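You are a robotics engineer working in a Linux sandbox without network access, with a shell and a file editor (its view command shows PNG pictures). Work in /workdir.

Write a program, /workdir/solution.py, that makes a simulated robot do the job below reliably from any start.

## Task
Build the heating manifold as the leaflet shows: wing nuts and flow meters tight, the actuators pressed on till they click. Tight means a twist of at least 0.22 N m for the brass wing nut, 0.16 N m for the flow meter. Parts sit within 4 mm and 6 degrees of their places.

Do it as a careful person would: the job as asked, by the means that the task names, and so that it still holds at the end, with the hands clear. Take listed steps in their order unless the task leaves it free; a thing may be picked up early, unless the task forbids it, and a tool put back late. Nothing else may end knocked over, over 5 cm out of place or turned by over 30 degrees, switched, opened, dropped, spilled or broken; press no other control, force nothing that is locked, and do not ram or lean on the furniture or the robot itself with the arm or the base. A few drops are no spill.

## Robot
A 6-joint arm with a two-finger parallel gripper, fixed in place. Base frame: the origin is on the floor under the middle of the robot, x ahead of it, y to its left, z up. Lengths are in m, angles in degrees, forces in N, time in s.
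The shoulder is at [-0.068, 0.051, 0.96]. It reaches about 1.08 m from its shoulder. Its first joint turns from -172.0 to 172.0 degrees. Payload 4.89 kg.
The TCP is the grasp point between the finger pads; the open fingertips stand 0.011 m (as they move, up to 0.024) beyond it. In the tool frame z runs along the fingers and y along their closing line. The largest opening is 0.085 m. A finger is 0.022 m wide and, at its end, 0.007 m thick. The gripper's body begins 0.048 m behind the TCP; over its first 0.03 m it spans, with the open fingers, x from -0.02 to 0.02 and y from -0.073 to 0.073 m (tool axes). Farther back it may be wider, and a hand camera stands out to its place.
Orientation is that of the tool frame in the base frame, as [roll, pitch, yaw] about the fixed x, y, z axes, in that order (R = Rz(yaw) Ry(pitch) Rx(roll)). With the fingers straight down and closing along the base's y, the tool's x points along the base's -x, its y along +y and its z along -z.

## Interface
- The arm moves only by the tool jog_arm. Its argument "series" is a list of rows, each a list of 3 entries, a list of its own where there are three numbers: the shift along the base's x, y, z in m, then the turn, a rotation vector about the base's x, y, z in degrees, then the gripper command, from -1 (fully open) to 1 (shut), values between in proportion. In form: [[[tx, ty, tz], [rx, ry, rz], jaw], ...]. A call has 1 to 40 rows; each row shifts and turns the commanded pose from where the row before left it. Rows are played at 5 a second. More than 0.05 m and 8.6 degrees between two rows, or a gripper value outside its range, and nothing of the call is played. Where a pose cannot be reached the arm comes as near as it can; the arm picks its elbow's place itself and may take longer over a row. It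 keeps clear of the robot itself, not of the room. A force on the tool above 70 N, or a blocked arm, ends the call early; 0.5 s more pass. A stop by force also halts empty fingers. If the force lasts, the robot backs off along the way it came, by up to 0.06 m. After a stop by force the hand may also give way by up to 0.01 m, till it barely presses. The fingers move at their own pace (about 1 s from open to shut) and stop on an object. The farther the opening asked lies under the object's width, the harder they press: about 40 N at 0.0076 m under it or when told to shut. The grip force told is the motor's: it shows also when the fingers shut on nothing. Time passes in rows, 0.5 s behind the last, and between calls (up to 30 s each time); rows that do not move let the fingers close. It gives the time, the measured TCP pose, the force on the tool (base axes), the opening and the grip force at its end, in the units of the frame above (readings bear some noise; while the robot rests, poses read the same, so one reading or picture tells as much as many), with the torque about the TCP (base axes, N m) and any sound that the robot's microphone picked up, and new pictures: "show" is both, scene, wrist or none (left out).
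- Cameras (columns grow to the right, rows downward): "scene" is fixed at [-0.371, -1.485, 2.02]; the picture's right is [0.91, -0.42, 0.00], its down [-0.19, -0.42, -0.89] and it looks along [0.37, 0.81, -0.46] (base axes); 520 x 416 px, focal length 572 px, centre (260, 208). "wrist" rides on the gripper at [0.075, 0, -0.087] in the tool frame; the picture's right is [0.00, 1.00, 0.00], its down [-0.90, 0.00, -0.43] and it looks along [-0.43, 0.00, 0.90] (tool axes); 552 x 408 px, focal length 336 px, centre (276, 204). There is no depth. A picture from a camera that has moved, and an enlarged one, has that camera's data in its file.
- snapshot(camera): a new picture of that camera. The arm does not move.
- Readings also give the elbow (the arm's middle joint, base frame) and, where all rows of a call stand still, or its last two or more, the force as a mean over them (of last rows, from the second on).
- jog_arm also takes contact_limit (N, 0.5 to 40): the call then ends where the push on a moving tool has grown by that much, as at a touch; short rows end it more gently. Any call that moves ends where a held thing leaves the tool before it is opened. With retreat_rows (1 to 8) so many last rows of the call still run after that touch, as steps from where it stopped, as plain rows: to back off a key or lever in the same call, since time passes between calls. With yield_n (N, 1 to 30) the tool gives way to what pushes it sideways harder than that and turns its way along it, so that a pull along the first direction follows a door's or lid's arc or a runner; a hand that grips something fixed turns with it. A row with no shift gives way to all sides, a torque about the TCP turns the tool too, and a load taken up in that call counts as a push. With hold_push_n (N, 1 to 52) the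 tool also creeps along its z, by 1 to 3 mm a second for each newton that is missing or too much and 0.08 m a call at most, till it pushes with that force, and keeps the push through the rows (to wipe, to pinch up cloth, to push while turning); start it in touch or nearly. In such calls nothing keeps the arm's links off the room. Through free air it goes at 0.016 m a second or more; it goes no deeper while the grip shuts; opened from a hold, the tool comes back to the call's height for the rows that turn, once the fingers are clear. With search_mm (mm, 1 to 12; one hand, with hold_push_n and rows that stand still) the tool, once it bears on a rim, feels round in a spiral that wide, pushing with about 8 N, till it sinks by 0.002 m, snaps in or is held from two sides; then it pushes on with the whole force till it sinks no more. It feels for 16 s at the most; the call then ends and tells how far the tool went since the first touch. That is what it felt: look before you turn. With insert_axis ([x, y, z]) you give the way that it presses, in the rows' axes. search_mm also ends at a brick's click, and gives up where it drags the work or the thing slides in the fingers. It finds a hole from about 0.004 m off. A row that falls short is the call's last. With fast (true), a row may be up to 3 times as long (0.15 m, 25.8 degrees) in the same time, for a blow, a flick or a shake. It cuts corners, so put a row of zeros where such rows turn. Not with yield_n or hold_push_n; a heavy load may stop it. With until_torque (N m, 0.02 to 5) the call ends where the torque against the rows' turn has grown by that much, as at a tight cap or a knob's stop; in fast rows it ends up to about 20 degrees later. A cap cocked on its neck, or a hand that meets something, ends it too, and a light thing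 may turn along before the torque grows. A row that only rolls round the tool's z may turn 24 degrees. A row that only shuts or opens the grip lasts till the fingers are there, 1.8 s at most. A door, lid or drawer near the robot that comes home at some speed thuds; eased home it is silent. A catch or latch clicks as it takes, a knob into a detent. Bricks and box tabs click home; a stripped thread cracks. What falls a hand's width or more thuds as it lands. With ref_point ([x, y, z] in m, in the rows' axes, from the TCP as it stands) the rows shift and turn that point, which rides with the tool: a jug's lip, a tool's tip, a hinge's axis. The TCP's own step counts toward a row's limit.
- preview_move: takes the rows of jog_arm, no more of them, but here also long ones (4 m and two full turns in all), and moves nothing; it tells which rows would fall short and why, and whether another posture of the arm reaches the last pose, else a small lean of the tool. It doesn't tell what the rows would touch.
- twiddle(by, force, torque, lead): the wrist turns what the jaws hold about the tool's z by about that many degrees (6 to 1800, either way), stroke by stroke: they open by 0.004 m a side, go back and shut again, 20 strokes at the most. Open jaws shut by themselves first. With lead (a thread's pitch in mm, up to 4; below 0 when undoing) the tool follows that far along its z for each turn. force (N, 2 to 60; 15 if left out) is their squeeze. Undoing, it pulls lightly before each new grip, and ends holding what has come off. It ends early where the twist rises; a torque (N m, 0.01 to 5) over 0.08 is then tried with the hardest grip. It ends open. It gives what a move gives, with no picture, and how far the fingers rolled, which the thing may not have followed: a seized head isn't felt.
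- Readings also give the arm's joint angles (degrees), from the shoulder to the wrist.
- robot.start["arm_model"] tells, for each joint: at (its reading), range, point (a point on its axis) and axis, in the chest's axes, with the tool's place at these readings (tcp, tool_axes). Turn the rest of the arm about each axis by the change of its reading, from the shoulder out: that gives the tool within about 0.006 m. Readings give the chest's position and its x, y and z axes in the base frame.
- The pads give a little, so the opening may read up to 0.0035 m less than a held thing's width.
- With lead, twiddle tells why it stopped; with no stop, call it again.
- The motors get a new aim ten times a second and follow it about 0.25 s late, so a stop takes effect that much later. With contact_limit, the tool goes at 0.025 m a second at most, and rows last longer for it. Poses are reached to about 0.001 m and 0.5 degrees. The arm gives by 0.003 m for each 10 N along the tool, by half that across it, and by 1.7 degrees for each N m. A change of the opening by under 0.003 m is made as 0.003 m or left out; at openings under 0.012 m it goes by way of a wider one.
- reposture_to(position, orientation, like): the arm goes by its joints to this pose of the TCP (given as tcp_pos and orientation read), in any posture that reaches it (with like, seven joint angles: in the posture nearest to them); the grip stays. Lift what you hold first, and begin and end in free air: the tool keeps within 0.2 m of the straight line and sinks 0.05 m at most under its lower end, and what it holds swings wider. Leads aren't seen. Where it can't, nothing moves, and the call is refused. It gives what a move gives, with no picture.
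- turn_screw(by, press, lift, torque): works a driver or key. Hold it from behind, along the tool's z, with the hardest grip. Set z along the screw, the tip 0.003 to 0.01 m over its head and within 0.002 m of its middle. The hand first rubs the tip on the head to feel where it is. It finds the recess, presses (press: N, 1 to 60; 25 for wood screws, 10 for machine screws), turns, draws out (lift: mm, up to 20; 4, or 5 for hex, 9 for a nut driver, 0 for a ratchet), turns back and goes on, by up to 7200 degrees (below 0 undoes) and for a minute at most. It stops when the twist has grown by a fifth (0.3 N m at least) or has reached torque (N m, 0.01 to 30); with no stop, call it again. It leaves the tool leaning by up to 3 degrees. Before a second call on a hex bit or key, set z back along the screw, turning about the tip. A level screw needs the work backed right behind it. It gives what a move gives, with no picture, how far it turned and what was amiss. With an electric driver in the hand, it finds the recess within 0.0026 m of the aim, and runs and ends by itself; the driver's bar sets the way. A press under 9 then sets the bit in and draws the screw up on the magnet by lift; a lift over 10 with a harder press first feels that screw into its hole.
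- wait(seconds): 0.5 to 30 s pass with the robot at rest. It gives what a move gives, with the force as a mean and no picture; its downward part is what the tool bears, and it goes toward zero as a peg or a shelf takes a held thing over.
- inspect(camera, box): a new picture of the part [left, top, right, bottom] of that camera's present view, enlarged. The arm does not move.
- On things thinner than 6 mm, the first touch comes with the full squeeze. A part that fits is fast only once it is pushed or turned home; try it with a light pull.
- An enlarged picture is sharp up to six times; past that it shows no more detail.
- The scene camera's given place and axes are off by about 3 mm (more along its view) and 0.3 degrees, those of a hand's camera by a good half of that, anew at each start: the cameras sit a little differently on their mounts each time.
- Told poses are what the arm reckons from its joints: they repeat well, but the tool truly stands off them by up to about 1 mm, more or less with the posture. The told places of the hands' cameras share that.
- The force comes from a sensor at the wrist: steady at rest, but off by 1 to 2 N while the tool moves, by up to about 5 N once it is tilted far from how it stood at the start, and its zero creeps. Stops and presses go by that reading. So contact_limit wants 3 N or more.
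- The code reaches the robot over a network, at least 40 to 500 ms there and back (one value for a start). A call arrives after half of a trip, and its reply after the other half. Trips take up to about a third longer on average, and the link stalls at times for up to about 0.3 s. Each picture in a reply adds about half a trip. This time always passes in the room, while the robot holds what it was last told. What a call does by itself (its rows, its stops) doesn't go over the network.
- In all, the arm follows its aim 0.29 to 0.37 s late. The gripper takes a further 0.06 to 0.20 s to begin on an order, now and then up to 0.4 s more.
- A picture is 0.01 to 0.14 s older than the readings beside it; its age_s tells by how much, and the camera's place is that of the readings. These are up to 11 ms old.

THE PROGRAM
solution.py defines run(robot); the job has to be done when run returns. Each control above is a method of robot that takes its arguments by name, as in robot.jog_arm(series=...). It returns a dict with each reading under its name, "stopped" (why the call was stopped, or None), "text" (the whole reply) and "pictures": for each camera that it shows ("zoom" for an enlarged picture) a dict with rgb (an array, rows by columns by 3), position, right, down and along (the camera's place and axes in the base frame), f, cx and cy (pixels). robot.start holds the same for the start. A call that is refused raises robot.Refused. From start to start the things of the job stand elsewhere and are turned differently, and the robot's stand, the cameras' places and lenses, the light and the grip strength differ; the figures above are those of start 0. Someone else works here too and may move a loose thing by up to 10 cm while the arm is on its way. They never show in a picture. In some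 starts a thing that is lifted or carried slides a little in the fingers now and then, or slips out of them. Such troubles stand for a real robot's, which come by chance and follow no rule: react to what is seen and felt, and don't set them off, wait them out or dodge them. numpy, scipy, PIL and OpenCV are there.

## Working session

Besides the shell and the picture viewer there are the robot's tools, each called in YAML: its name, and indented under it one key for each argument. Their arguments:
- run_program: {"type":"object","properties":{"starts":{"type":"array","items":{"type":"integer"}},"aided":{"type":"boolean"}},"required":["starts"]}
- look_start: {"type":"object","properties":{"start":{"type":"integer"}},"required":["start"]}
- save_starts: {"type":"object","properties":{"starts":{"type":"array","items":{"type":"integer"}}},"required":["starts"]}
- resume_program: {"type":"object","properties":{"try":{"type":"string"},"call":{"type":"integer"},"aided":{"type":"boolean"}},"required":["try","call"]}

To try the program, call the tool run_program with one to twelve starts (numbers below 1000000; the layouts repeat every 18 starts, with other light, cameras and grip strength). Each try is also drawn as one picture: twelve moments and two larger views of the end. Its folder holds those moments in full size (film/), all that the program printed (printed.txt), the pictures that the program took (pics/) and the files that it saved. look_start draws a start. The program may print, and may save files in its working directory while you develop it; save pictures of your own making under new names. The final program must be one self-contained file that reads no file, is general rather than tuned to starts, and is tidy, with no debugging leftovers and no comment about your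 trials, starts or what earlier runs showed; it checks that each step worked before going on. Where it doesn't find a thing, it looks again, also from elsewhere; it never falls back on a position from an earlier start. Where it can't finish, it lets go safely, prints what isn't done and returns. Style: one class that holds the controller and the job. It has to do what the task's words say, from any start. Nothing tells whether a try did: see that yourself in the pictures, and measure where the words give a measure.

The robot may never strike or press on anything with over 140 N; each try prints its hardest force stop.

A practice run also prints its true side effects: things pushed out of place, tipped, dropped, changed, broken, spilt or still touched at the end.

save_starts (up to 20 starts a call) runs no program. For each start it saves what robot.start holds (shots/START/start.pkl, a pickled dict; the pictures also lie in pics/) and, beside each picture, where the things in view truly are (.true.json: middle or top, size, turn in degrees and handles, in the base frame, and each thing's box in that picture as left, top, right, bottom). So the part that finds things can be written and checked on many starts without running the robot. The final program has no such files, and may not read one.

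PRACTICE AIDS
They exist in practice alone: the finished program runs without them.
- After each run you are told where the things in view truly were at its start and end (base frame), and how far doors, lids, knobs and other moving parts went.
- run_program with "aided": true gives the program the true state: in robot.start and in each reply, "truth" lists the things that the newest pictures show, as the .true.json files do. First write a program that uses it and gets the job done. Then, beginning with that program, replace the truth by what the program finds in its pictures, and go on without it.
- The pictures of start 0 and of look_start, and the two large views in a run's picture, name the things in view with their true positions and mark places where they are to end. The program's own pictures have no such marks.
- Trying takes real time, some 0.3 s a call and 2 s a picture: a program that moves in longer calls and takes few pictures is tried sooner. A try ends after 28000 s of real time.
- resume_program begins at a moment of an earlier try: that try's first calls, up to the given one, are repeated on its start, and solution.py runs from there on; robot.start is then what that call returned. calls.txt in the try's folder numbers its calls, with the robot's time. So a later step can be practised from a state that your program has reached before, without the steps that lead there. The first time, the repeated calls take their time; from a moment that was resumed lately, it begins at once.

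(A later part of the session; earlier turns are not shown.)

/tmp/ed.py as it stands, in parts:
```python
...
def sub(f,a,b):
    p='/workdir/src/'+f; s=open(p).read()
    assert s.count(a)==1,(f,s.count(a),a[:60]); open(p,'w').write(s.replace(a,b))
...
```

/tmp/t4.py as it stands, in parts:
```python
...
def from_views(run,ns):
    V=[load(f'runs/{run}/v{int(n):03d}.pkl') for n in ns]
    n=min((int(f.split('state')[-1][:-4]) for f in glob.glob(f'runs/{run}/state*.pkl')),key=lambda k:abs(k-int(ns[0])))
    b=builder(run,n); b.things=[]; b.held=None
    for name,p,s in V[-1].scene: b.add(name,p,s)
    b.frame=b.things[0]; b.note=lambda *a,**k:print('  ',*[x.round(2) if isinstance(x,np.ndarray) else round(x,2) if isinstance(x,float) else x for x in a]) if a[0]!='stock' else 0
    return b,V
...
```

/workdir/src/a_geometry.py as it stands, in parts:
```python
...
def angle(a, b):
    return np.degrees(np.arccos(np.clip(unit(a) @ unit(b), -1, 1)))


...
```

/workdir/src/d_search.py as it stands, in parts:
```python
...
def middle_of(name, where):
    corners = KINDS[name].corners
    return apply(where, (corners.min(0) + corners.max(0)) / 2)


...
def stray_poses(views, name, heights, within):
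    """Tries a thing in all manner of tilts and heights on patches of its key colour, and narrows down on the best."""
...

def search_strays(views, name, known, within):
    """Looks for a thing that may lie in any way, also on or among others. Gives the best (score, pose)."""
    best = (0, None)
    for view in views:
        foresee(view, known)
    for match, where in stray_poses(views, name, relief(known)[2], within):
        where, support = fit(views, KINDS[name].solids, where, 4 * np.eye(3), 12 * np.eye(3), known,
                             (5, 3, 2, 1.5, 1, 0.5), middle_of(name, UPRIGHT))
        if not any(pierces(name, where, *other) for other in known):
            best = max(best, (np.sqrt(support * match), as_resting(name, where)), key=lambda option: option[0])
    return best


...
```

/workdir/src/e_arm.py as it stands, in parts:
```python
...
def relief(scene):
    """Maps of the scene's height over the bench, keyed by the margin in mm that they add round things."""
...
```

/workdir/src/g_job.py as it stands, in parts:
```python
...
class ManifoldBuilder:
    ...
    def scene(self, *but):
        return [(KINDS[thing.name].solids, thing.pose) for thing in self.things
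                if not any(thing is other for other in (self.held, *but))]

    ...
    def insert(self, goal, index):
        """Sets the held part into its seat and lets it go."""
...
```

```bash
cd /workdir && sed -n 1,440p src/g_job.py
```

```text
# ------------------------------------------------------------------------ job

class Trouble(Exception):
    """A step did not go as meant."""


class OutOfReach(Trouble):
    """The hand can't get to where it should go."""


class ManifoldBuilder:
    """Drives the robot, keeps track of the things on the bench and builds the manifold."""

    def __init__(self, robot):
        self.robot, self.reading = robot, robot.start
        self.opening, self.mount = WIDE_OPEN, MOUNT
        self.bench_colour = self.area = self.ahead = self.frame = None
        self.things, self.failed = [], []
        self.held = self.grip = self.inside = self.sighted = self.downward = None
        self.clicked, self.random = False, np.random.default_rng(0)

    # moving

    @property
    def tool(self):
        turn = Rotation.from_euler("xyz", self.reading["orientation"], degrees=True)
        return pose(self.reading["tcp_pos"], turn.as_matrix())

    @property
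    def roll(self):
        return self.reading["joint angles"][-1]

    @property
    def force(self):
        return np.array(self.reading["contact_force"])

    def play(self, tools, openings=None, **options):
        """Moves through the poses, one a row. Tells whether the robot stopped early."""
        jaws = [float(np.clip(1 - 2 * opening / WIDE_OPEN, -1, 1)) for opening in openings or [self.opening] * len(tools)]
        rows = [[(b[:3, 3] - a[:3, 3]).tolist(), turn_between(a, b).tolist(), jaw]
                for a, b, jaw in zip([self.tool, *tools], tools, jaws)]
        for first in range(0, len(rows), 40):
            try:
                self.reading = self.robot.jog_arm(series=rows[first:first + 40], **options)
            except self.robot.Refused as refusal:
                raise Trouble(f"a move was refused: {refusal}") from None
            self.clicked |= "snap" in str(self.reading.get("heard"))
            if self.reading["stopped"]:
                return True
        return False

    def pause(self, rows=1, **options):
        return self.play([self.tool] * rows, **options)

    def set_fingers(self, opening):
        self.opening = opening
        self.pause()

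    def nudge(self, shift, **options):
        return self.play([shifted(self.tool, shift)], **options)

    def glide(self, goal, **options):
        return self.play(line(self.tool, goal, CARRYING if self.held else 0.03), **options)

    def settle_at(self, goal):
        """Closes in on a nearby pose, gently and by the readings."""
        for _ in range(2):
            if (np.linalg.norm(goal[:3, 3] - self.tool[:3, 3]) < 0.6 * MM
                    and np.linalg.norm(turn_between(self.tool, goal)) < 0.45):
                break
            if self.glide(goal, contact_limit=6):
                break

    def back_off(self, distance=50 * MM):
        """Draws the hand up, as far as the arm reaches."""
        goals = [backed(self.tool, share * distance) for share in (1, 0.8, 0.6, 0.4, 0.2)]
        self.glide(next((goal for goal in goals if joints_of(goal, 3) is not None), self.tool))

    def scene(self, *but):
        return [(KINDS[thing.name].solids, thing.pose) for thing in self.things
                if not any(thing is other for other in (self.held, *but))]

    def room(self, *but):
        return relief(self.scene(*but)) | {"failed": self.failed}

    def way_to(self, goal, opening):
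        """Poses that lead to a goal. A load goes low, and round things where it can; an empty hand goes over them."""
        maps = relief(self.scene())
        if not self.held:
            return route(maps, self.tool, goal, opening)
        load = apply(self.inside, thing_points(self.held.name))
        ends = [apply(tool, load.mean(0)) for tool in (self.tool, goal)]
        places = waypoints(self.area, *ends)
        headroom = SAG if self.grip.rough or self.held.name in BARS else 5 * MM
        ways = (low_route(maps, self.tool, goal, self.grip.width, load, headroom, some) for some in (places, places[:0])
                if np.linalg.norm(flat(ends[1] - ends[0])) > 30 * MM)
        return next(filter(None, ways), None) or route(maps, self.tool, goal, self.grip.width, load)

    def travel(self, goal, opening=0.0):
        """Goes to a pose, clear of everything, and takes the given opening on the way."""
        way = self.way_to(goal, opening)
        if way is None and self.tool[2, 3] < BENCH + 0.2:
            self.back_off()
            way = self.way_to(goal, opening)
        if way is None:
            raise OutOfReach("there is no clear way")
        self.opening = opening
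        if self.play(way):
            raise Trouble(f"the arm {self.reading['stopped']}")

    # looking

    def view_of(self, picture):
        """A wrist picture with its colour maps, and with the camera's pose as calibrated."""
        axes = np.c_[picture["right"], picture["down"], picture["along"]]
        tool = pose(self.reading["tcp_pos"], Rotation.from_matrix(axes).as_matrix() @ MOUNT[:3, :3].T)
        rgb = np.asarray(picture["rgb"])
        bench_colour = np.median(rgb[..., 1]) * WOOD_HUE if self.bench_colour is None else self.bench_colour
        hand = [(hand_shape(round(self.reading["opening"] / MM))[:8], tool)]
        return SimpleNamespace(
            tool=tool, pose=tool @ self.mount, f=picture["f"], centre=np.array([picture["cx"], picture["cy"]]),
            size=np.array(rgb.shape[1::-1]), rgb=rgb, maps=colour_maps(rgb, bench_colour), hand=hand)

    def look(self):
        self.pause(1, show="wrist")
        return self.view_of(self.reading["pictures"]["wrist"])

    def look_at(self, spot, bearing, elevation, distance):
        """Takes a picture of a spot from as near to the asked viewpoint as the arm can get."""
        maps = relief(self.scene())
        outward = (heading(spot - SHOULDER) - bearing + 180) % 360 - 180
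        for share, lower, farther in sorted(itertools.product((0, 0.5, 1), (0, 1, 2, 3), (0, 1, 2)), key=sum):
            tool = looking_at(spot, bearing + share * outward, elevation - 8 * lower, distance + 0.05 * farther)
            if is_clear(maps, tool, WIDE_OPEN, 16):
                self.travel(tool, WIDE_OPEN)
                return self.look()
        raise OutOfReach("there is no viewpoint")

    def views_of(self, viewpoints):
        """Pictures from those (spot, turn, elevation, distance) viewpoints that the arm can get near to."""
        views = []
        for spot, turn, elevation, distance in viewpoints:
            with contextlib.suppress(OutOfReach):
                views.append(self.look_at(spot, self.ahead + turn, elevation, distance))
        return views

    def add(self, name, where, seat=None, stray=False):
        """seat: which of its kind's places it is in. stray: it has fallen on to other things.

        done: it is fastened in its seat. turned: the degrees that it is screwed in.
        """
        self.things.append(SimpleNamespace(name=name, pose=where, seat=seat, stray=stray, done=False, turned=0.0))

    def forget(self, thing):
        self.things = [other for other in self.things if other is not thing]

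    def all_of(self, name):
        return [thing for thing in self.things if thing.name == name]

    def loose(self, names=SMALL):
        return [thing for thing in self.things if thing.name in names and thing.seat is None]

    def missing(self, names):
        return [name for name in names for _ in range(KINDS[name].count - len(self.all_of(name)))]

    def on_bench(self, spots):
        if self.frame is None:
            return np.linalg.norm(flat(spots), axis=-1) < 1.3
        offsets = spots - self.spot(0, 0.07)
        return (np.abs(offsets @ toward(self.ahead - 90)) < 0.7) & (np.abs(offsets @ toward(self.ahead)) < 0.43)

    def discover(self, views, names, least):
        """Adds those of the named things that are still unknown and show clearly. Gives the places of doubtful ones."""
        def within(spot):
            shaded = any(np.all(np.abs(apply(inverse(bar.pose), spot)[:2]) < (0.13, 0.045)) for bar in self.loose(BARS))
            return self.on_bench(spot) and (names[0] not in SMALL or not shaded and np.linalg.norm(flat(spot - SHOULDER)) < 1.15)

        doubtful = []
        for score, name, where in search(views, self.missing(names), self.scene(), within) if self.missing(names) else ():
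            self.note("found", name, score, middle_of(name, where)[:2] / MM)
            if score > least and self.missing([name]):
                self.add(name, where)
            elif self.missing([name]):
                doubtful.append(middle_of(name, where))
        return doubtful

    def find_frame(self):
        camera = self.robot.start["pictures"]["scene"]
        place, along = np.array(camera["position"]), np.array(camera["along"])
        first = heading(place + along * (BENCH - place[2]) / along[2] - SHOULDER)
        for turn in (0, 25, -25, 50, -50, 80, -80, 110, -110):
            if abs(first + turn) < 150:
                view = self.look_at(flat(SHOULDER) + toward(first + turn) * 0.76 + Z * BENCH, first + turn, 62, 0.58)
                self.discover([view], ["frame"], 0.45)
            if self.things:
                self.frame = self.things[0]
                across = self.frame.pose[:3, 1]
                self.ahead = heading(across * np.sign(across @ (self.frame.pose[:3, 3] - SHOULDER)))
                around = [self.spot(x, y) for x in np.linspace(-0.45, 0.45, 40) for y in np.linspace(-0.3, 0.1, 20)]
                pixels = project(view, np.array(around))
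                columns, rows = pixels[in_picture(view, pixels)].astype(int).T
                colours = view.rgb[rows, columns][~silhouette(view, [*view.hand, *self.scene()], 4)[rows, columns]]
                warmth = colours[:, 0] / (colours[:, 2] + 1.0)
                self.bench_colour = np.median(colours[warmth > 0.85 * np.median(warmth)], axis=0)
                return
        raise Trouble("the frame is nowhere to be seen")

    def spot(self, right, ahead):
        """A place on the bench, from the frame's middle as the robot faces it."""
        return self.frame.pose[:3, 3] + toward(self.ahead - 90) * right + toward(self.ahead) * ahead

    def sweep(self, shift=0.0, turn=0.0):
        """Pictures of the whole working area, in a near and a far row."""
        rights = np.linspace(-0.42, 0.42, 5) + shift
        places = [(right, -0.1) for right in rights] + [(right, 0.18) for right in rights[::-1]]
        return self.views_of((self.spot(*place), turn, 66, 0.53) for place in places)

    def calibrate(self, views):
        """Finds where the camera truly sits on the hand, from views of the frame from several sides."""
        so_far = np.zeros(10)
        for reach in (5, 3, 2, 1, 0.7, 0.5):
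            frame_free = twists(self.frame.pose, (10 * X, 10 * Y, 0.5 * Z), (5 * Z,))
            mount_free = twists(self.mount, 2 * np.eye(3), 0.2 * np.eye(3))
            parts = []
            for view in views:
                span = max(2.5, reach * pixels_per_mm(view, self.frame.pose))
                misfit, weight, slopes = edge_equations(view, KINDS["frame"].solids, self.frame.pose, self.scene(self.frame), span)
                axes = view.tool[:3, :3].T
                parts.append((misfit, weight, np.c_[slopes @ frame_free, -slopes @ twists(view.pose, 2 * axes, 0.2 * axes)],
                              np.full(len(misfit), span)))
            misfit, weight, slopes, spans = (np.concatenate(column) for column in zip(*parts))
            step = solve(misfit, weight, slopes, so_far, spans)
            so_far += step
            self.frame.pose, self.mount = twisted(self.frame.pose, frame_free @ step[:4]), twisted(self.mount, mount_free @ step[4:])
            for view in views:
                view.pose = view.tool @ self.mount

    def survey(self):
        self.find_frame()
        views = self.sweep()
        self.frame.pose = fit_resting(views, "frame", self.frame.pose, [])[0]
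        for name in ("return bar", "flow bar", "leaflet"):
            self.discover(views, [name], 0.3)
        self.calibrate(views + self.views_of((self.spot(0, 0), turn, elevation, 0.36)
                                             for turn, elevation in ((90, 64), (0, 48), (0, 82), (-90, 64))))
        self.take_stock(views)
        self.review(STEPS)
        self.area = ConvexHull([thing.pose[:2, 3] for thing in self.things if thing.name != "carton"]).equations

    def close_views(self, place):
        return self.views_of((flat(place) + Z * BENCH, turn, 68, 0.4) for turn in (-30, 30))

    def round_views(self, place):
        return self.views_of((place, turn, elevation, 0.29) for turn, elevation in ((-90, 64), (0, 35), (0, 56), (0, 84), (90, 64)))

    def take_stock(self, views, least=0.55):
        """Checks the loose things against the views and searches those for missing ones; doubtful finds get a closer look."""
        for thing in self.loose(STEPS):
            others = self.scene(thing)
            near = [view for view in best_views(views, middle_of(thing.name, thing.pose))
                    if sighting(view, thing.name, thing.pose, others)[0] > 0.8][:3]
            if near:
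                thing.pose, support = fit_resting(near, thing.name, thing.pose, others)
                likeness = max(sighting(view, thing.name, thing.pose, others)[1] for view in near)
                self.note("stock", thing.name, support, likeness, end=" | ")
                if support < 0.33 or likeness < 0.5:
                    self.forget(thing)
        for name in BARS[::-1]:
            self.discover(views, [name], 0.4)
        bars = self.loose(BARS)
        if len(bars) == 2 and self.missing(["timber"]):
            self.add("timber", pose(flat(bars[0].pose[:3, 3] + bars[1].pose[:3, 3]) / 2 + Z * BENCH, bars[0].pose[:3, :3]))
        for name in ("carton", "holder"):
            self.discover(views, [name], 0.4)
        for names in (["actuator"], ["ring"], ["meter", "nut"], ["clamp"]):
            for place in self.discover(views, names, least)[:4]:
                if self.missing(names):
                    self.discover(self.close_views(place), names, least - 0.05)

    def search_seats(self, views, name):
        """Adds a missing part if it has fallen right into one of its free seats."""
        free = [index for index in range(len(STEPS[name].places)) if not self.seated(name, index)]
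        for index in free if any(part.name == STEPS[name].base for part in self.assembly()) else ():
            seat = shifted(self.seat_of(name, index), Z * STEPS[name].rest)
            where, support = max((fit_resting(views, name, start, self.scene(), (3, 2, 1, 0.5))
                                  for start in turned(seat, 20)[:9 if name == "nut" else 1]), key=lambda found: found[1])
            likeness = np.mean([sighting(view, name, where, self.scene())[1] for view in views])
            self.note("seat?", name, index, support, likeness, (where - seat)[:3, 3] / MM)
            if support > 0.35 and likeness > 0.45 and np.linalg.norm((where - seat)[:3, 3]) < 2.5 * MM and self.missing([name]):
                self.add(name, where, seat=index)

    def find_strays(self, views, names):
        """Searches the views for missing parts that lie in odd ways or places, and looks at each from all round."""
        for name in self.missing(names):
            score, where = search_strays(views, name, self.scene(), self.on_bench)
            self.note("stray?", name, score, where is not None and middle_of(name, where) / MM)
            if score > LIKELY and self.missing([name]):
                place = middle_of(name, where)
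                close = self.round_views(place)
                self.take_stock(close)
                if self.missing([name]):
                    score, where = search_strays(close, name, self.scene(), lambda spots: np.linalg.norm(spots - place, axis=-1) < 0.2)
                    if score > 0.45:
                        self.note("STRAY", name, score, round(angle(where[:3, 2], Z)), apply(inverse(self.frame.pose), middle_of(name, where)) / MM, view=close[-1], things=[(name, where)])
                        in_the_open = above(relief(self.scene())[2], apply(grounded(name, where), thing_points(name)) + flat(where[:3, 3]) + Z * (BENCH + 2 * MM))
                        self.add(name, where, stray=not (in_the_open and is_down(name, where)))

    def review(self, names, place=None):
        """Looks round a place and the manifold, then over the whole bench, until none of the named parts is missing."""
        if place is not None:
            self.take_stock(self.close_views(place))
        searches = [(self.round_views, [spot], 0.55) for spot in (place, self.spot(0, 0)) if place is not None]
        searches += [(self.sweep, how, least) for *how, least in ((0.05, 0, 0.52), (-0.05, 40, 0.48), (0, -40, 0.42))]
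        for pictures, how, least in searches:
            if self.missing(names):
                views = pictures(*how)
                self.take_stock(views, least)
                for name in set(self.missing(names)):
                    self.search_seats(views, name)
                self.find_strays(views, names)

    def assembly(self):
        return [thing for thing in self.things if thing is self.frame or thing.seat is not None]

    def move_assembly(self, change):
        for thing in self.assembly():
            thing.pose = change @ thing.pose

    def fit_assembly(self, view, parts, spot, reaches=(4, 2, 1, 0.5)):
        """Moves the manifold to where the view shows these parts of it, above all near a spot. Gives the support."""
        origin = pose(spot)
        solids = [s for part in parts for s in carried(KINDS[part.name].solids, inverse(origin) @ part.pose)]
        others = self.scene(*parts) + ([(KINDS[self.held.name].solids, view.tool @ self.inside)] if self.held else [])
        where, support = fit([view], solids, origin, (3 * X, 3 * Y, Z), (0.1 * reaches[0] * Z,), others, reaches)
        sight, shift = unit(spot - view.pose[:3, 3]), flat(where[:3, 3] - spot)
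        self.note("base", support, shift / MM, turn_between(origin, where)[2], view=view, solids=[(solids, where)])
        if support > 0.2:
            self.move_assembly(pose(spot + shift - flat(sight) * (sight @ shift), where[:3, :3]) @ inverse(origin))
        return support

    def fit_base(self, view, thing, spot):
        """Fits the manifold by the bar that takes a thing, or as a whole. Gives the support."""
        base = self.all_of(STEPS[thing.name].base)[0]
        support = 0 if base is self.frame else self.fit_assembly(view, [base], spot)
        return support if support > 0.2 else self.fit_assembly(view, [part for part in self.assembly() if part is not thing], spot)

    def find_manifold(self):
        """Looks at the manifold from above, and searches for it if it has been moved."""
        view = self.look_at(self.spot(0, 0), self.ahead, 75, 0.45)
        if self.fit_assembly(view, self.assembly(), self.spot(0, 0), (8, 6, 4, 2, 1, 0.5)) > 0.4:
            return
        for _, _, where in search([view], ["frame"], self.scene(*self.assembly()), self.on_bench)[:3]:
            self.move_assembly(where @ inverse(self.frame.pose))
            if self.fit_assembly(view, self.assembly(), self.spot(0, 0), (8, 6, 4, 2, 1, 0.5)) > 0.4:
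                return

    # planning

    def seat_of(self, name, index):
        return self.all_of(STEPS[name].base)[0].pose @ pose(STEPS[name].places[index])

    def manifold(self):
        """The solids of the whole manifold as it is going to stand."""
        bases = {name: self.frame.pose @ pose(STEPS[name].places[0]) for name in BARS} | {"frame": self.frame.pose}
        return [(KINDS[name].solids, bases[step.base] @ pose(place)) for name, step in STEPS.items() for place in step.places]

    def stopovers(self, thing, rest):
        """Resting poses at free places on the bench, those with the top toward the robot first; for a bar, on the timber."""
        if thing.name in BARS:
            return [stop for timber in self.all_of("timber") for k in SIDES
                    for stop in turned(timber.pose @ pose(Y * 39 * MM * k) @ rest, 180)
                    if not any(overlap((thing.name, stop), (other.name, other.pose)) for other in self.loose(STEPS) if other is not thing)]
        maps = relief(self.scene(thing) + self.manifold())
        poses = [pose(spot, spin(Z, heading(spot - SHOULDER) - 90 + turn)) @ rest for turn, spot in itertools.product(
            (30, -30, 0, 60, -60, 90, -90, 135, -135, 180), free_spots(maps, self.area, thing.pose[:3, 3], 6))]
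        return [where for where in poses if above(maps[8], apply(shifted(where, Z * 2 * MM), thing_points(thing.name)))]

    def move_aside(self, thing, place):
        """A move that takes a thing well away from a place; or None."""
        rest = max(KINDS[thing.name].rests, key=lambda rest: -abs(rest[2, 2] - thing.pose[2, 2]))
        stops = [stop for stop in self.stopovers(thing, rest) if np.linalg.norm(stop[:3, 3] - place) > 0.17]
        return best_move(self.room(thing), grips_of(thing.name, thing.pose), stops)

    def shut_in(self):
        """The loose parts that the manifold would cover, or leave no room to take."""
        maps = relief(self.scene(*self.loose()) + self.manifold())
        return [thing for thing in self.loose() if np.linalg.norm((thing.pose - self.frame.pose)[:3, 3]) < 0.35
                and all(narrowness(maps, grip.tool, grip.width) > 1 for grip in grips_of(thing.name, thing.pose) if grip.cost < 3)]

    def plan(self, name, index):
        """The next move toward filling a seat: the thing, its move, and whether that ends in the seat.

        A part that has fallen on to other things is first brought back to the bench. Where no
        grip suits both ends, the part first goes to a stopover from which one does.
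        """
        step, things = STEPS[name], self.loose([name])
        strays = [thing for thing in things if thing.stray and name in SMALL]
        if strays:
            return *self.plan_roughly(name, strays), False
        seats = turned(shifted(self.seat_of(name, index), Z * step.rest), 15 if name == "nut" else KINDS[name].symmetry or 15)
        loose = [SimpleNamespace(thing=thing, maps=self.room(thing), grips=grips_of(name, thing.pose),
                                 stages=[(seats, step.lean, AWKWARD)]) for thing in things]
        for way, tipped in [(None, 0), *STOPOVERS[name]]:
            rest = KINDS[name].rests[way or 0]
            for one in loose if way is not None else ():
                useful = (stop @ tipping(name, rest, tipped) for stop in self.stopovers(one.thing, rest)
                          if any(best_move(one.maps, grips_of(name, stop), *stage, enough=np.inf) for stage in one.stages))
                one.stages.append([list(itertools.islice(useful, 25))])
            moves = [(best_move(one.maps, one.grips, *one.stages[-1]), one.thing) for one in loose]
            if any(move for move, _ in moves):
                move, thing = min((pair for pair in moves if pair[0]), key=lambda pair: pair[0].cost)
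                move.drops = tipped != 0
                return thing, move, way is None
        return *(self.plan_room(name, things) or self.plan_roughly(name, things)), False

    def plan_room(self, name, things):
        """A neighbour of one of some parts, and the move that takes it away; or None."""
        pairs = [(np.linalg.norm(middle_of(other.name, other.pose) - middle_of(name, thing.pose)), thing, other)
                 for thing in things for other in self.loose() if other is not thing]
        for distance, thing, other in sorted(pairs, key=lambda pair: pair[0]):
            move = distance < 0.12 and self.move_aside(other, thing.pose[:3, 3])
            if move and np.linalg.norm(move.goal[:2, 3] - other.pose[:2, 3]) > 0.05:
                return other, move
        return None

    def plan_roughly(self, name, things):
        """One of some parts and a move that gets it somehow to a free place, to settle there in whichever way it will."""
        for thing in things if name in SMALL else ():
            grips = rough_grips(name, thing.pose, self.scene(thing), self.failed)
            tumble = spin(toward(self.random.uniform(0, 360)), 0 if thing.stray else 45)
            for lie in (pose(rotation=tumble) @ thing.pose, thing.pose):
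                move = best_move(self.room(thing), grips, self.stopovers(thing, grounded(name, lie)))
                if move:
                    move.drops = True
                    return thing, move
        raise Trouble(f"no {name} can be taken")

    # handling
```

```bash
cd /workdir && sed -n 441,860p src/g_job.py; cat src/z_run.py
```

```text
    def holding(self):
        return abs(self.reading["opening"] - self.grip.width) < 4 * MM

    def lose(self, thing, why):
        """The trouble of a thing that is not as it was thought to be, and has to be found anew."""
        self.forget(thing)
        return Trouble(why)

    def unseat(self, thing, why):
        """The trouble of a part that has to be taken out of its seat and set in anew."""
        thing.pose = pose(shifted(self.seat_of(thing.name, thing.seat), Z * STEPS[thing.name].rest)[:3, 3], thing.pose[:3, :3])
        thing.seat, thing.turned = None, 0.0
        return Trouble(why)

    def aim(self, thing, grip):
        """The pose for a grip, by a close look at the thing; None if that calls for a new plan."""
        view, others = self.look(), self.scene(thing)
        where, support = fit_resting([view], thing.name, thing.pose, others)
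        in_sight, likeness = sighting(view, thing.name, where, others)
        self.note("hover", thing.name, support, in_sight, likeness, (where - thing.pose)[:3, 3] / MM, turn_between(thing.pose, where)[2], view=view, things=[(thing.name, where)])
        if support < (0.2 if len(self.failed) > 1 else 0.3) or likeness < 0.45:
            raise self.lose(thing, f"the {thing.name} is not where it was")
        tool, thing.pose = where @ inverse(thing.pose) @ grip.tool, where
        near = np.linalg.norm(tool[:3, 3] - grip.tool[:3, 3]) < 4 * MM and np.linalg.norm(turn_between(grip.tool, tool)) < 10
        return tool if near else None

    def pick_up(self, thing, grip):
        """Takes a thing and lifts it, by feel. Tells False, with nothing done, if it calls for a new plan."""
        def check(well, why):
            if not well:
                self.held = None
                self.set_fingers(grip.width + SLACK)
                self.glide(entry)
                raise self.lose(thing, why)

        entry = (withdrawn if grip.rough else backed)(grip.tool, APPROACH)
        self.failed.append(grip.tool)
        self.travel(entry, grip.width + SLACK)
        tool = grip.tool if grip.rough else self.aim(thing, grip)
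        if tool is None:
            self.failed.pop()
            return False
        self.glide(shifted(tool, -Z * 5 * MM * grip.skims), contact_limit=4 if grip.skims else 6)
        check(np.linalg.norm(tool[:3, 3] - self.tool[:3, 3]) < (3 + grip.skims + 2 * grip.rough) * MM, f"the fingers met something by the {thing.name}")
        if grip.skims:
            self.nudge(Z * 0.8 * MM)
        self.grip, self.opening = grip, 0.0
        view = self.look()
        if grip.rough and self.reading["opening"] > 2 * MM:
            grip.width = self.reading["opening"]
        check(self.holding(), f"the fingers missed the {thing.name}")
        miss = inverse(self.tool) @ tool
        self.held, self.downward = thing, -self.tool[2, :3]
        self.inside = self.sighted = pose(miss[:3, 3] * (1, 0, 1), spin(Y, turn_between(np.eye(4), miss)[1])) @ grip.inside
        self.fit_held(view, lifted=False)
        check(self.lift(entry), f"the {thing.name} is caught")
        self.failed.pop()
        return True

    def lift(self, entry):
        """Draws the thing just taken clear of its neighbours and raises it. Tells whether it came free."""
        if self.grip.rough:
            return not self.glide(entry, contact_limit=15) or not self.holding()
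        load = apply(self.inside, thing_points(self.held.name))
        self.glide(way_out(relief(self.scene()), self.tool, self.grip.width, load), contact_limit=15)
        stopped = self.glide(backed(self.tool, LOW - 4 * MM), contact_limit=15)
        return self.height_over(self.held.pose) > 15 * MM or not stopped

    def fit_held(self, view, lifted=True):
        """Corrects where the held thing sits in the hand.

        One picture tells distance badly, so a lifted thing is compared with how it looked when it was taken,
        and a shift across the line of sight is put down to a slide downward.
        """
        if self.grip.rough:
            return
        pinch, solids = self.grip.pinch, KINDS[self.held.name].solids
        sight = unit(apply(self.sighted, pinch) - self.mount[:3, 3])
        across, downs = unit(np.cross(Y, sight)), np.array([self.downward, -view.tool[2, :3]])
        ways = np.array([4 * across, Y, (4 if self.held.name == "clamp" else 0.01) * sight]) @ view.tool[:3, :3].T
        starts = [shifted(self.sighted, down * slide) for down in downs for slide in (4 * MM, 8 * MM, 13 * MM) if lifted]
        fits = [fit([view], solids, view.tool @ start, ways, (), self.scene(), (4, 3, 2, 1, 0.5)) for start in [self.sighted, *starts]]
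        where, support = max(fits, key=lambda found: found[1] + 0.04 * (found is fits[0]))
        where = inverse(view.tool) @ where
        shift = (where - self.sighted)[:3, 3]
        self.note("inhand" if lifted else "taken", self.held.name, support, np.array([across, Y, sight]) @ shift / MM, view=view, things=[(self.held.name, view.tool @ where)])
        if support < 0.15:
            return
        slid = lifted and abs(shift @ across) > 1.2 * MM
        leeway = 0.7 ** 2 * np.eye(3) + 4 ** 2 * downs.T @ downs * slid
        blur = 0.3 ** 2 * np.eye(3) + 10 ** 2 * np.outer(sight, sight)
        change = leeway @ np.linalg.solve(leeway + blur, shift)
        self.inside, self.sighted = shifted(self.inside, change), shifted(self.sighted, change) if lifted else where

    def height_over(self, goal):
        """How high the held thing is over a pose. It must still be in the hand."""
        if not self.holding():
            raise Trouble(f"the {self.held.name} has left the hand")
        return (self.tool @ self.inside)[2, 3] - goal[2, 3]

    def hover(self, goal, height):
        """Brings the held thing so high over a goal and sees how it lies in the hand. Gives the view."""
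        self.travel(shifted(goal, Z * height) @ inverse(self.inside))
        view = self.look()
        self.height_over(goal)
        self.fit_held(view)
        return view

    def lower(self, goal, height, push=0):
        """Lines the held thing up so high over a goal, lets it down till it touches, and presses it with so many N."""
        self.settle_at(shifted(goal, Z * height) @ inverse(self.inside))
        idle = self.force[2]
        self.play(line(self.tool, shifted(goal, -Z * 6 * MM) @ inverse(self.inside), 3.5 * MM),
                  contact_limit=8 if self.held.name in BARS else 4)
        for rows in (3, 10, 10, 10, 10) if push else ():
            before = self.height_over(goal)
            self.pause(rows, hold_push_n=max(idle + push + rows / 3 - 1, 1), insert_axis=[0, 0, -1])
            if self.height_over(goal) > before - 2 * MM or self.height_over(goal) < 1.5 * MM:
                break

    def let_go(self, where):
        self.set_fingers(self.grip.width + SLACK)
        self.held.pose, self.held.stray, self.held = where, False, None
        self.back_off(APPROACH)

    def put_down(self, goal):
        """Lets the held thing go at a goal on the bench."""
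        sag = SAG * self.grip.rough
        self.failed.append(goal @ inverse(self.inside))
        self.hover(goal, 25 * MM + sag)
        self.lower(goal, 5 * MM + sag)
        self.note("put", self.held.name, self.height_over(goal) / MM)
        if self.height_over(goal) > 9 * MM + sag:
            raise Trouble(f"the {self.held.name} did not come down where it should")
        self.let_go(goal)
        self.failed.pop()

    def feel_in(self, goal, rim):
        """Taps the held part down wherever its seat most likely is, until it sinks in. Tells whether it did.

        Where the rim is too low to be told by height alone, the first tap is set on it on purpose.
        """
        shallow, taps = rim < 9 * MM, np.zeros((0, 3))
        aim, top = 4.5 * MM * flat(self.tool[:3, 1]) * shallow, rim + 2 * MM
        for _ in range(14):
            self.lower(shifted(goal, aim), top + 3 * MM, push=6)
            height = self.height_over(goal)
            taps = np.vstack([taps, (self.tool @ self.inside - goal)[:3, 3]])
            top = taps[:, 2].max()
            sunk = taps[:, 2] < (top - 0.62 * rim if shallow else 6 * MM)
            self.note("%.1f,%.1f:%.1f" % tuple(taps[-1] / MM), end=" ")
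            if height > rim + 7 * MM:
                raise Trouble(f"the {self.held.name} stands on something")
            if height < -6 * MM or sunk[-1]:
                return height > -6 * MM
            self.nudge(Z * (top + 5 * MM - height))
            aim = likeliest_offset(taps, sunk)
        return False

    def insert(self, goal, index):
        """Sets the held part into its seat and lets it go."""
        thing, step = self.held, STEPS[self.held.name]
        base = self.all_of(step.base)[0]
        place, rim = inverse(base.pose) @ goal, step.rim - step.rest
        self.clicked = False
        self.failed.append(goal @ inverse(self.inside))
        for attempt in range(3):
            view = self.hover(base.pose @ place, rim + (80 if thing.name in BARS else 24) * MM)
            if self.fit_base(view, thing, (base.pose @ place)[:3, 3]) < 0.2 and attempt == 0:
                self.find_manifold()
                continue
            goal = base.pose @ place
            if self.feel_in(goal, rim):
                self.note("in", thing.name)
                thing.seat = index
                self.let_go(goal)
                return
            self.note("AGAIN", thing.name)
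            self.glide(shifted(self.tool, Z * (rim + 20 * MM - self.height_over(goal))))
        raise Trouble(f"the {thing.name} did not go into its seat")

    def true_up(self, bar):
        """Measures, from just over it, where a bar has come to lie in its slots."""
        view = self.look()
        x, y, _ = bar.pose[:3, :3].T
        where, support = fit([view], KINDS[bar.name].solids, bar.pose, (3 * x, 0.5 * y), (0.2 * Z,), self.scene(bar), (4, 2, 1, 0.5))
        self.note("true_up", bar.name, support, (inverse(bar.pose) @ where)[:3, 3] / MM, view=view, things=[(bar.name, where)])
        if support > 0.3:
            bar.pose = where

    def confirm(self, thing):
        """Checks, from just over it, that a part has stayed in its seat."""
        view = self.look()
        in_sight, likeness = sighting(view, thing.name, thing.pose, self.scene(thing))
        self.note("confirm", thing.name, in_sight, likeness, fit_resting([view], thing.name, thing.pose, self.scene(thing), (2, 1, 0.5))[1], view=view, things=[(thing.name, thing.pose)])
        if in_sight > 0.5 and likeness < 0.25:
            raise self.lose(thing, f"the {thing.name} is not in its seat")

    # fastening

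    def pinch_pose(self, thing, roll):
        """The tool pose that pinches a nut or a meter from above, at that angle of the last joint."""
        thread = THREADS[thing.name]
        return from_above(thing.pose[:3, 3] + Z * (thread.tips + tip_reach(thread.width)), roll)

    def straddle(self, thing, first):
        """Lowers the open fingers round a nut or a meter in its seat; those of a nut face its wing tips."""
        def lined_up():
            wings = heading(self.pinch_pose(thing, first)[:3, 1]) - heading(thing.pose[:3, 0])
            return self.pinch_pose(thing, first + (wings % 180 if thing.name == "nut" else 0))

        self.travel(shifted(lined_up(), Z * APPROACH), THREADS[thing.name].width + SLACK)
        view = self.look()
        self.fit_base(view, thing, thing.pose[:3, 3])
        fits = [fit_resting([view], thing.name, start, self.scene(thing), (3, 2, 1, 0.5))
                for start in turned(thing.pose, 20)[:9 if thing.name == "nut" else 1]]
        where, support = max(fits, key=lambda found: found[1])
        self.note("on top", thing.name, support, (where - thing.pose)[:3, 3] / MM, turn_between(thing.pose, where)[2], view=view, things=[(thing.name, where)])
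        if support < 0.15:
            raise self.lose(thing, f"the {thing.name} is not in its seat")
        thing.pose = pose((where[:3, 3] + thing.pose[:3, 3]) / 2, where[:3, :3])
        if np.linalg.norm(turn_between(self.tool, lined_up())) > 20:
            self.glide(shifted(lined_up(), Z * APPROACH))
        if self.glide(lined_up(), contact_limit=6):
            raise Trouble(f"the fingers met something by the {thing.name}")

    def twirl(self, degrees, pace, sink=0.0):
        """Poses that first give way to the sideways force, then turn the hand clockwise by so many degrees a row."""
        start = shifted(self.tool, flat(self.force) * 0.1 * MM * (np.linalg.norm(flat(self.force)) > 2))
        return [pose(start[:3, 3] - Z * sink * share, spin(Z, -degrees * share) @ start[:3, :3])
                for share in np.linspace(0, 1, int(np.ceil(abs(degrees) / pace)) + 1)]

    def new_pinch(self, thing, back):
        """Opens, turns the wrist back by so many degrees and pinches again."""
        width, tools = THREADS[thing.name].width, self.twirl(-back, 23)
        self.opening = 0.0
        self.play(tools + tools[-1:] * 3, [width + SLACK] * (len(tools) + 2) + [0.0])
        self.note("p%.1f/%.0f" % (self.reading["opening"] / MM, np.linalg.norm(flat(self.force))), end=" ")
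        if abs(self.reading["opening"] - width) > 2.5 * MM:
            self.set_fingers(width + SLACK)
            raise Trouble(f"the fingers missed the {thing.name}")

    def stroke(self, thing, degrees, pace, **options):
        """Turns the pinched thing on, following its thread. Tells whether the robot stopped early."""
        def sink(turn):
            return STEPS[thing.name].rest * np.ptp(np.minimum(1, (thing.turned + np.array([0, turn])) / THREADS[thing.name].degrees))

        start = self.roll
        stopped = self.play(self.twirl(degrees, pace, sink(degrees)), **options)
        thing.pose = pose(thing.pose[:3, 3] - Z * sink(self.roll - start), spin(Z, start - self.roll) @ thing.pose[:3, :3])
        thing.turned += self.roll - start
        return stopped

    def screw_in(self, thing):
        """Runs a nut or a meter down in long strokes, then tightens it in short ones until the wrist feels its twist."""
        thread = THREADS[thing.name]
        lowest = shifted(self.pinch_pose(thing, 0), -Z * STEPS[thing.name].rest)[:3, 3]
        first, last = roll_window(relief(self.scene(thing)), lowest, thread.width + SLACK)
        stride = 180 if thing.name == "nut" else last - first
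        self.note("window", first, last)
        self.straddle(thing, first)
        zero, snug_at, felt = self.reading["torque"][2], None, 0
        self.new_pinch(thing, 0)
        while felt < 2:
            if thing.turned > 2 * thread.degrees:
                self.set_fingers(thread.width + SLACK)
                raise self.unseat(thing, f"the {thing.name} does not get tight")
            if self.roll > (first + stride if snug_at is None else last) - 5:
                self.new_pinch(thing, stride)
            if snug_at is None:
                degrees = max(first + stride - self.roll, 5)
                far = thing.turned + degrees < thread.degrees - 240
                if self.stroke(thing, degrees, 23 if far else 11, until_torque=0.1):
                    snug_at = thing.turned
                    self.note("snug", round(snug_at), self.reading["stopped"][17:40], end=" | ")
                self.note("s%.0f" % np.linalg.norm(flat(self.force)), end=" ")
            else:
                self.stroke(thing, 4, 2)
                twist = self.reading["torque"][2] - zero
                self.note("t", twist, end=" ")
                felt += twist > thread.twist
                if twist < 0.08 and thing.turned > snug_at + 20:
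                    snug_at = None
        self.note("tight", round(thing.turned), (self.tool[:3, 3] - lowest) / MM)
        self.set_fingers(thread.width + SLACK)
        self.back_off(70 * MM)

    def press_on(self, thing):
        """Presses an actuator down by its cap, ever harder, until it clicks."""
        home = self.seat_of(thing.name, thing.seat)
        cap = home[:3, 3] + Z * (56 * MM + tip_reach(0))
        first, last = roll_window(relief(self.scene(thing)), cap, 0)
        now = np.clip(self.roll, first, last)
        if not self.clicked:
            self.travel(from_above(cap + Z * 25 * MM, now), 0.0)
            self.glide(from_above(cap - Z * 4 * MM, now), contact_limit=4)
            self.note("cap", (self.tool[:3, 3] - cap) / MM)
            if abs(self.tool[2, 3] - cap[2] - 1 * MM) > 3 * MM:
                raise self.unseat(thing, "the actuator does not sit on its adapter")
            for force in (25, 40, 52, 52):
                if not self.clicked:
                    self.pause(5, hold_push_n=force)
            self.note("pressed", force, (self.tool[:3, 3] - cap) / MM, self.reading.get("heard"), self.clicked)
            self.back_off()
        if not self.clicked:
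            raise self.unseat(thing, "the actuator did not click")
        thing.pose, self.clicked = home, False

    # the job

    def seated(self, name, index):
        return next((thing for thing in self.all_of(name) if thing.seat == index), None)

    def shift(self, thing, move):
        """Moves a loose part to another place on the bench."""
        if self.pick_up(thing, move.grip):
            self.put_down(move.goal)
            if move.drops:
                self.forget(thing)
                self.review([thing.name], middle_of(thing.name, move.goal))

    def install(self, name, index):
        """Fills one seat and fastens what is in it."""
        for _ in range(7):
            if self.seated(name, index):
                break
            thing, move, final = self.plan(name, index)
            self.note("plan", name, index, thing.name, "final" if final else "ROUGH" if move.grip.rough else "STOPOVER", round(angle(move.grip.tool[:3, 2], -Z)), move.cost)
            if not final:
                self.shift(thing, move)
            elif self.pick_up(thing, move.grip):
                self.insert(move.goal, index)
        thing = self.seated(name, index)
        if thing is None:
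            raise Trouble(f"no {name} got to its seat")
        if name in THREADS:
            self.screw_in(thing)
        elif name == "actuator":
            self.press_on(thing)
        elif name in BARS:
            self.true_up(thing)
        else:
            self.confirm(thing)
        thing.done = True

    def free_hand(self):
        """Draws the hand clear, and puts what it still holds down as that lay before."""
        thing = self.held
        self.back_off(LOW if thing else APPROACH)
        if thing and self.holding():
            stops, maps = self.stopovers(thing, grounded(thing.name, thing.pose)), self.room()
            stops = [*stops, thing.pose] if thing.stray else [thing.pose, *stops]
            self.put_down(min(stops, key=lambda at: round(
                min(narrowness(maps, shifted(at, Z * 2 * MM) @ inverse(self.inside), self.grip.width), 99))))
        self.forget(thing)
        self.held = None

    def clear_site(self):
        """Moves away the parts that the manifold would shut in."""
        for _ in range(8):
            moves = ((thing, self.move_aside(thing, self.frame.pose[:3, 3])) for thing in self.shut_in())
            thing, move = next((pair for pair in moves if pair[1]), (None, None))
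            if not move:
                return
            self.note("aside", thing.name, round(angle(move.grip.tool[:3, 2], -Z)), move.cost)
            self.shift(thing, move)

    def persist(self, names, action):
        """Does an action with the named parts; after a trouble it frees the hand, looks again and starts over."""
        troubles, self.failed = collections.Counter(), []
        while True:
            try:
                if troubles:
                    self.free_hand()
                    place = flat(self.tool[:3, 3]) + Z * (BENCH + 20 * MM)
                    self.find_manifold()
                    self.review(names, place)
                action()
                self.checkpoint()
                return
            except Trouble as trouble:
                self.note("TROUBLE", trouble)
                self.checkpoint()
                troubles[str(trouble)] += 1
                if troubles[str(trouble)] >= 4 or sum(troubles.values()) >= 10:
                    raise

    def open_seats(self):
        return [(name, index) for name, step in STEPS.items() for index in range(len(step.places))
                if not (self.seated(name, index) and self.seated(name, index).done)]

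    def build(self):
        if self.area is None:
            self.survey()
            self.checkpoint()
            self.persist(STEPS, self.clear_site)
        for name, index in self.open_seats():
            self.persist([name], functools.partial(self.install, name, index))
        self.inspect()

    def inspect(self):
        """Takes the hand well away, and tells of any part that does not show in its seat."""
        views = self.views_of((self.spot(0, 0) + Z * 0.06, turn, 70, 0.4) for turn in (-40, 40))
        for thing in self.assembly():
            sights = [sighting(view, thing.name, thing.pose, self.scene(thing)) for view in views]
            self.note("end", thing.name, np.array(sights).ravel(), end=" | ")
            if all(in_sight > 0.5 and likeness < 0.25 for in_sight, likeness in sights):
                print(f"The {thing.name} does not show in its seat.")

    def give_up(self, trouble):
        """Lets go of what the hand holds, takes the hand away and tells what is left."""
        for retreat in (self.free_hand, self.free_hand, lambda: self.back_off(0.15)):
            with contextlib.suppress(Trouble):
                retreat()
        print(f"Stopped: {trouble}. Not done:", ", ".join(f"{name} {index + 1}" for name, index in self.open_seats()))


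def run(robot):
    builder = ManifoldBuilder(robot)
    try:
        builder.build()
    except Trouble as trouble:
        builder.give_up(trouble)
```

```bash
cd /workdir && cat /tmp/t4.py /tmp/ed.py; cat st.py; ls runs 2>/dev/null | tail -20; ls | head -80
```

```text
import sys,time; sys.path.insert(0,'/workdir')
from st import *
from tih2 import load
NAMES={'manifold frame':'frame','flow bar':'flow bar','return bar':'return bar','bar clamp':'clamp','lock ring':'ring','brass wing nut':'nut','flow meter':'meter','valve actuator':'actuator'}
def from_views(run,ns):
    V=[load(f'runs/{run}/v{int(n):03d}.pkl') for n in ns]
    n=min((int(f.split('state')[-1][:-4]) for f in glob.glob(f'runs/{run}/state*.pkl')),key=lambda k:abs(k-int(ns[0])))
    b=builder(run,n); b.things=[]; b.held=None
    for name,p,s in V[-1].scene: b.add(name,p,s)
    b.frame=b.things[0]; b.note=lambda *a,**k:print('  ',*[x.round(2) if isinstance(x,np.ndarray) else round(x,2) if isinstance(x,float) else x for x in a]) if a[0]!='stock' else 0
    return b,V
if __name__=='__main__':
    mode,run,name=sys.argv[1:4]; b,V=from_views(run,sys.argv[4:]); t0=time.time()
    print(run,name,'missing',b.missing([name]),{(tuple(q['centre']),q.get('tilt'),q.get('yaw')) for v in V for q in v.truth or () if NAMES.get(q['name'])==name})
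    if mode=='seat':
        b.search_seats(V,name)
    if mode=='stock':
        b.take_stock(V); print([(middle_of(name,t.pose),round(angle(t.pose[:3,2],Z))) for t in b.loose([name])])
    if mode=='stray':
        s,w=search_strays(V,name,b.scene(),b.on_bench); print(round(s,2),w is not None and (middle_of(name,w),round(angle(w[:3,2],Z))))
        if w is not None: b.add(name,w)
    print('%.0fs'%(time.time()-t0))
    if b.loose([name]): stack([draw(v,[(KINDS[name].solids,b.loose([name])[-1].pose)],.9,b.scene(b.loose([name])[-1])) for v in V],3,'stray')
import sys
def sub(f,a,b):
    p='/workdir/src/'+f; s=open(p).read()
    assert s.count(a)==1,(f,s.count(a),a[:60]); open(p,'w').write(s.replace(a,b))
def between(f,a,z,b):
    p='/workdir/src/'+f; s=open(p).read()
    assert s.count(a)==1,(f,s.count(a),a[:60]); i=s.index(a); j=s.index(z,i+1) if z else len(s); open(p,'w').write(s[:i]+b+s[j:])
from dev import *
exec(open('src/g_job.py').read())
def builder(run,n):
    b=ManifoldBuilder(SimpleNamespace(start={})); b.__dict__.update(pickle.load(open(f'runs/{run}/state{n:03d}.pkl','rb'))); b.note=lambda *a,**k:None
    for t in b.things:
        if not hasattr(t,'stray'): t.stray=t.name in SMALL and t.seat is None and not is_down(t.name,t.pose)
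    return b
def show(b,t,m,final):
    g=m.grip; F=inverse(b.frame.pose); T=F@g.tool; E=m.goal@inverse(g.inside)
    return '%s %s w%.0f cost%.1f/%.1f lean%.0f->%.0f tip%s y%s goal tilt %.0f'%(t.name,'final' if final else 'ROUGH' if g.rough else 'drop' if m.drops else 'stop',g.width*1e3,g.cost,m.cost,angle(g.tool[:3,2],-Z),angle(E[:3,2],-Z),(apply(T,Z*tip_reach(g.width))*1e3).round(),T[:3,1].round(2),angle(m.goal[:3,2],Z))
026_start10
026_start14
026_start16
026_start4
026_start9
027_start14
028_start14
028_start3
028_start5
028_start6
028_start7
028_start9
029_start1
029_start11
029_start12
029_start13
029_start15
029_start17
029_start2
029_start8
base.py
body.py
body2.py
body3.py
cams.pkl
cams1.pkl
col.py
crop.py
dev.py
drops.py
hooks.py
lay.py
lg.py
maps.py
meas.py
mk.py
mm.py
mont.py
nts.py
pics
runs
sf1.py
sf2.py
sf3.py
shapefit.py
shots
slips.py
solution.py
src
sst.py
st.py
start0
t1.py
t2.py
t3.py
taps.py
tbase.py
tcarry.py
tdet.py
tdet2.py
tih.py
tih2.py
tim.py
tplan.py
tplan2.py
tstray.py
vv.py
```

```bash
cd /workdir && export OMP_NUM_THREADS=1 OPENBLAS_NUM_THREADS=1 && cat > /tmp/e1.py <<'E'
import sys; sys.path.insert(0,'/tmp')
from ed import *
sub('d_search.py','''def search_strays(views, name, known, within):
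    """Looks for a thing that may lie in any way, also on or among others. Gives the best (score, pose)."""''','''def search_strays(views, name, known, within, guesses=()):
    """Looks for a thing that may lie in any way, also on or among others. Gives the best (score, pose), guesses included."""''')
sub('d_search.py','''    for match, where in stray_poses(views, name, relief(known)[2], within):''','''    for match, where in (*guesses, *stray_poses(views, name, relief(known)[2], within)):''')
sub('g_job.py','''                    score, where = search_strays(close, name, self.scene(), lambda spots: np.linalg.norm(spots - place, axis=-1) < 0.2)
''','''                    score, where = search_strays(close, name, self.scene(), lambda spots: np.linalg.norm(spots - place, axis=-1) < 0.2,
                                                 [(score, where)])
''')
E
python3 /tmp/e1.py && cat dev.py && cat > /tmp/t5.py <<'E'
import sys; sys.path.insert(0,'/tmp'); sys.path.insert(0,'/workdir')
from t4 import *
b,V=from_views('029_start13',[56,58]); s,w=search_strays(V,'return bar',b.scene(),b.on_bench); print(s,middle_of('return bar',w),angle(w[:3,2],Z))
b,V=from_views('029_start13',[60,62,64,66]); s,w=search_strays(V,'return bar',b.scene(),b.on_bench,[(s,w)]); print(s,middle_of('return bar',w),angle(w[:3,2],Z))
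E
timeout 300 python3 /tmp/t5.py; python3 nts.py 029_start17 55 95 | cut -c1-220
```

```text
import os,pickle,glob,sys
_d=os.path.dirname(os.path.abspath(__file__))
for _f in sorted(glob.glob(_d+'/src/[a-f]_*.py')): exec(compile(open(_f).read(),_f,'exec'))
np.set_printoptions(precision=4,suppress=True,linewidth=150)
if 'MOUNT' not in globals(): MOUNT=pose((0.075,0,-0.087),Rotation.from_euler('xz',(-25.47,90),degrees=True).as_matrix())
def rundir(st): return glob.glob(f'/workdir/runs/00[56]_start{st}')[0]+'/'
def benchcol(st): return np.median(pickle.load(open(rundir(st)+'s1.pkl','rb'))[0]['rgb'][20:250].reshape(-1,3),0)
def truth(st): return pickle.load(open(rundir(st)+'truth.pkl','rb'))
def mkview(f,st,corr=np.eye(4),hand=True):
    pic,l=pickle.load(open(f if f.endswith('.pkl') else f+'.pkl','rb'))
    R=Rotation.from_matrix(np.c_[pic['right'],pic['down'],pic['along']]).as_matrix()
    told=pose(pic['position'],R)
    v=SimpleNamespace(told=told,pose=told@corr,f=pic['f'],centre=np.array([pic['cx'],pic['cy']]),size=np.array(pic['rgb'].shape[1::-1]),rgb=pic['rgb'],maps=colour_maps(pic['rgb'],benchcol(st)),hand=[])
    tool=pose(l['tcp_pos'],Rotation.from_euler('xyz',l['orientation'],degrees=True).as_matrix()); v.tool=tool
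    if '/00' not in f or '/008' in f:
        Rt=R@MOUNT[:3,:3].T; v.tool=tool=pose(tool[:3,3],Rt); v.told=tool@MOUNT; v.pose=v.told@corr
    if hand: v.hand=[(hand_shape(round(l['opening']/MM))[:8],tool)]
    return v
def draw(view,items,scale=1.0,others=(),gamma=0.8):
    im=(255*(view.rgb[:,:,::-1]/255.)**gamma).astype(np.uint8)
    im=cv2.resize(im,None,fx=scale,fy=scale,interpolation=cv2.INTER_CUBIC)
    for solids,where in items:
        P,px,n,c=outline(view,solids,where,others,count=900)
        for p in px*scale:
            im[min(int(p[1]),im.shape[0]-1),min(int(p[0]),im.shape[1]-1)]=(0,255,0)
    return im[::-1,::-1].copy()
def stack(ims,cols,name):
    rows=[ims[i:i+cols] for i in range(0,len(ims),cols)]
    out=[]
    for r in rows:
        H=max(i.shape[0] for i in r); out.append(np.hstack([np.pad(i,((0,H-i.shape[0]),(0,0),(0,0))) for i in r]))
    W=max(i.shape[1] for i in out)
    cv2.imwrite(f'/workdir/pics/{name}.png',np.vstack([np.pad(i,((0,0),(0,W-i.shape[1]),(0,0))) for i in out]))
def loadview(f,mount=None,bench=None):
    d=pickle.load(open(f,'rb')); rgb=d['rgb']
    b=bench if bench is not None else d['bench'] if d['bench'] is not None else np.median(rgb[...,1])*np.array([1.23,1,0.77])
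    return SimpleNamespace(tool=d['tool'],pose=d['pose'] if mount is None else d['tool']@mount,f=d['f'],centre=d['centre'],size=np.array(rgb.shape[1::-1]),rgb=rgb,maps=colour_maps(rgb,b),
        hand=[(hand_shape(round(d['opening']/MM))[:8],d['tool'])],opening=d['opening'],bench=b)
0.5998611887361585 [0.4078 0.464  0.7645] 64.36012730469945
0.5616191084334681 [0.4076 0.4638 0.7644] 64.8996562804485
0.2,-0.2:-0.3 56 in return bar
59 true_up return bar 0.68 [0.3 -0.1 0. ] T return bar [0.6 0.8 -0.3]
59 plan clamp 0 clamp final 0 0.00
61 hover clamp 0.61 1.00 0.9999528 [-0.4 0.2 0. ] 0.22 T clamp [0.7 -0.2 -0. ]
63 taken clamp 0.62 [-0.1 0.1 -3.5] T clamp [0.9 -0.1 -0. ]
66 DROP clamp 26/29 [-135. 0. 112.7]
66 TROUBLE dropped
69 base 0.67 [0.7 0.4 -0. ] 0.08 T frame [0.9 -0.2 0.6]
stock ring 0.55 1.0 | stock ring 0.54 0.9159946 | stock ring 0.71 1.0 | stock meter 0.67 0.92252606 | stock meter 0.59 0.91348207 | stock meter 0.57 0.91018724 | stock meter 0.51 0.90139806 | 73 found
73 found clamp 0.37 [243.8 379.5]
73 found clamp 0.35 [243.6 545.7]
73 found clamp 0.34 [689.5 514.1]
73 found clamp 0.31 [271.3 799.6]
73 found clamp 0.28 [73.6 777.5]
77 found clamp 0.35 [317.1 647.4]
77 found clamp 0.35 [367. 705.4]
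77 found clamp 0.33 [236.8 536.6]
77 found clamp 0.32 [-198.8 789.9]
81 found clamp 0.50 [297.4 623.4]
81 found clamp 0.49 [583.8 250.3]
81 found clamp 0.45 [90.6 497.8]
81 found clamp 0.33 [347.7 240.2]
85 found clamp 0.41 [245.1 567.7]
85 found clamp 0.39 [351.9 689.9]
85 found clamp 0.35 [391.8 368.7]
89 found clamp 0.45 [899.1 732.2]
89 found clamp 0.33 [594.5 268.3]
89 found clamp 0.32 [1016.2 541.4]
89 found clamp 0.31 [677.9 183.3]
89 found clamp 0.30 [997.4 499. ]
```

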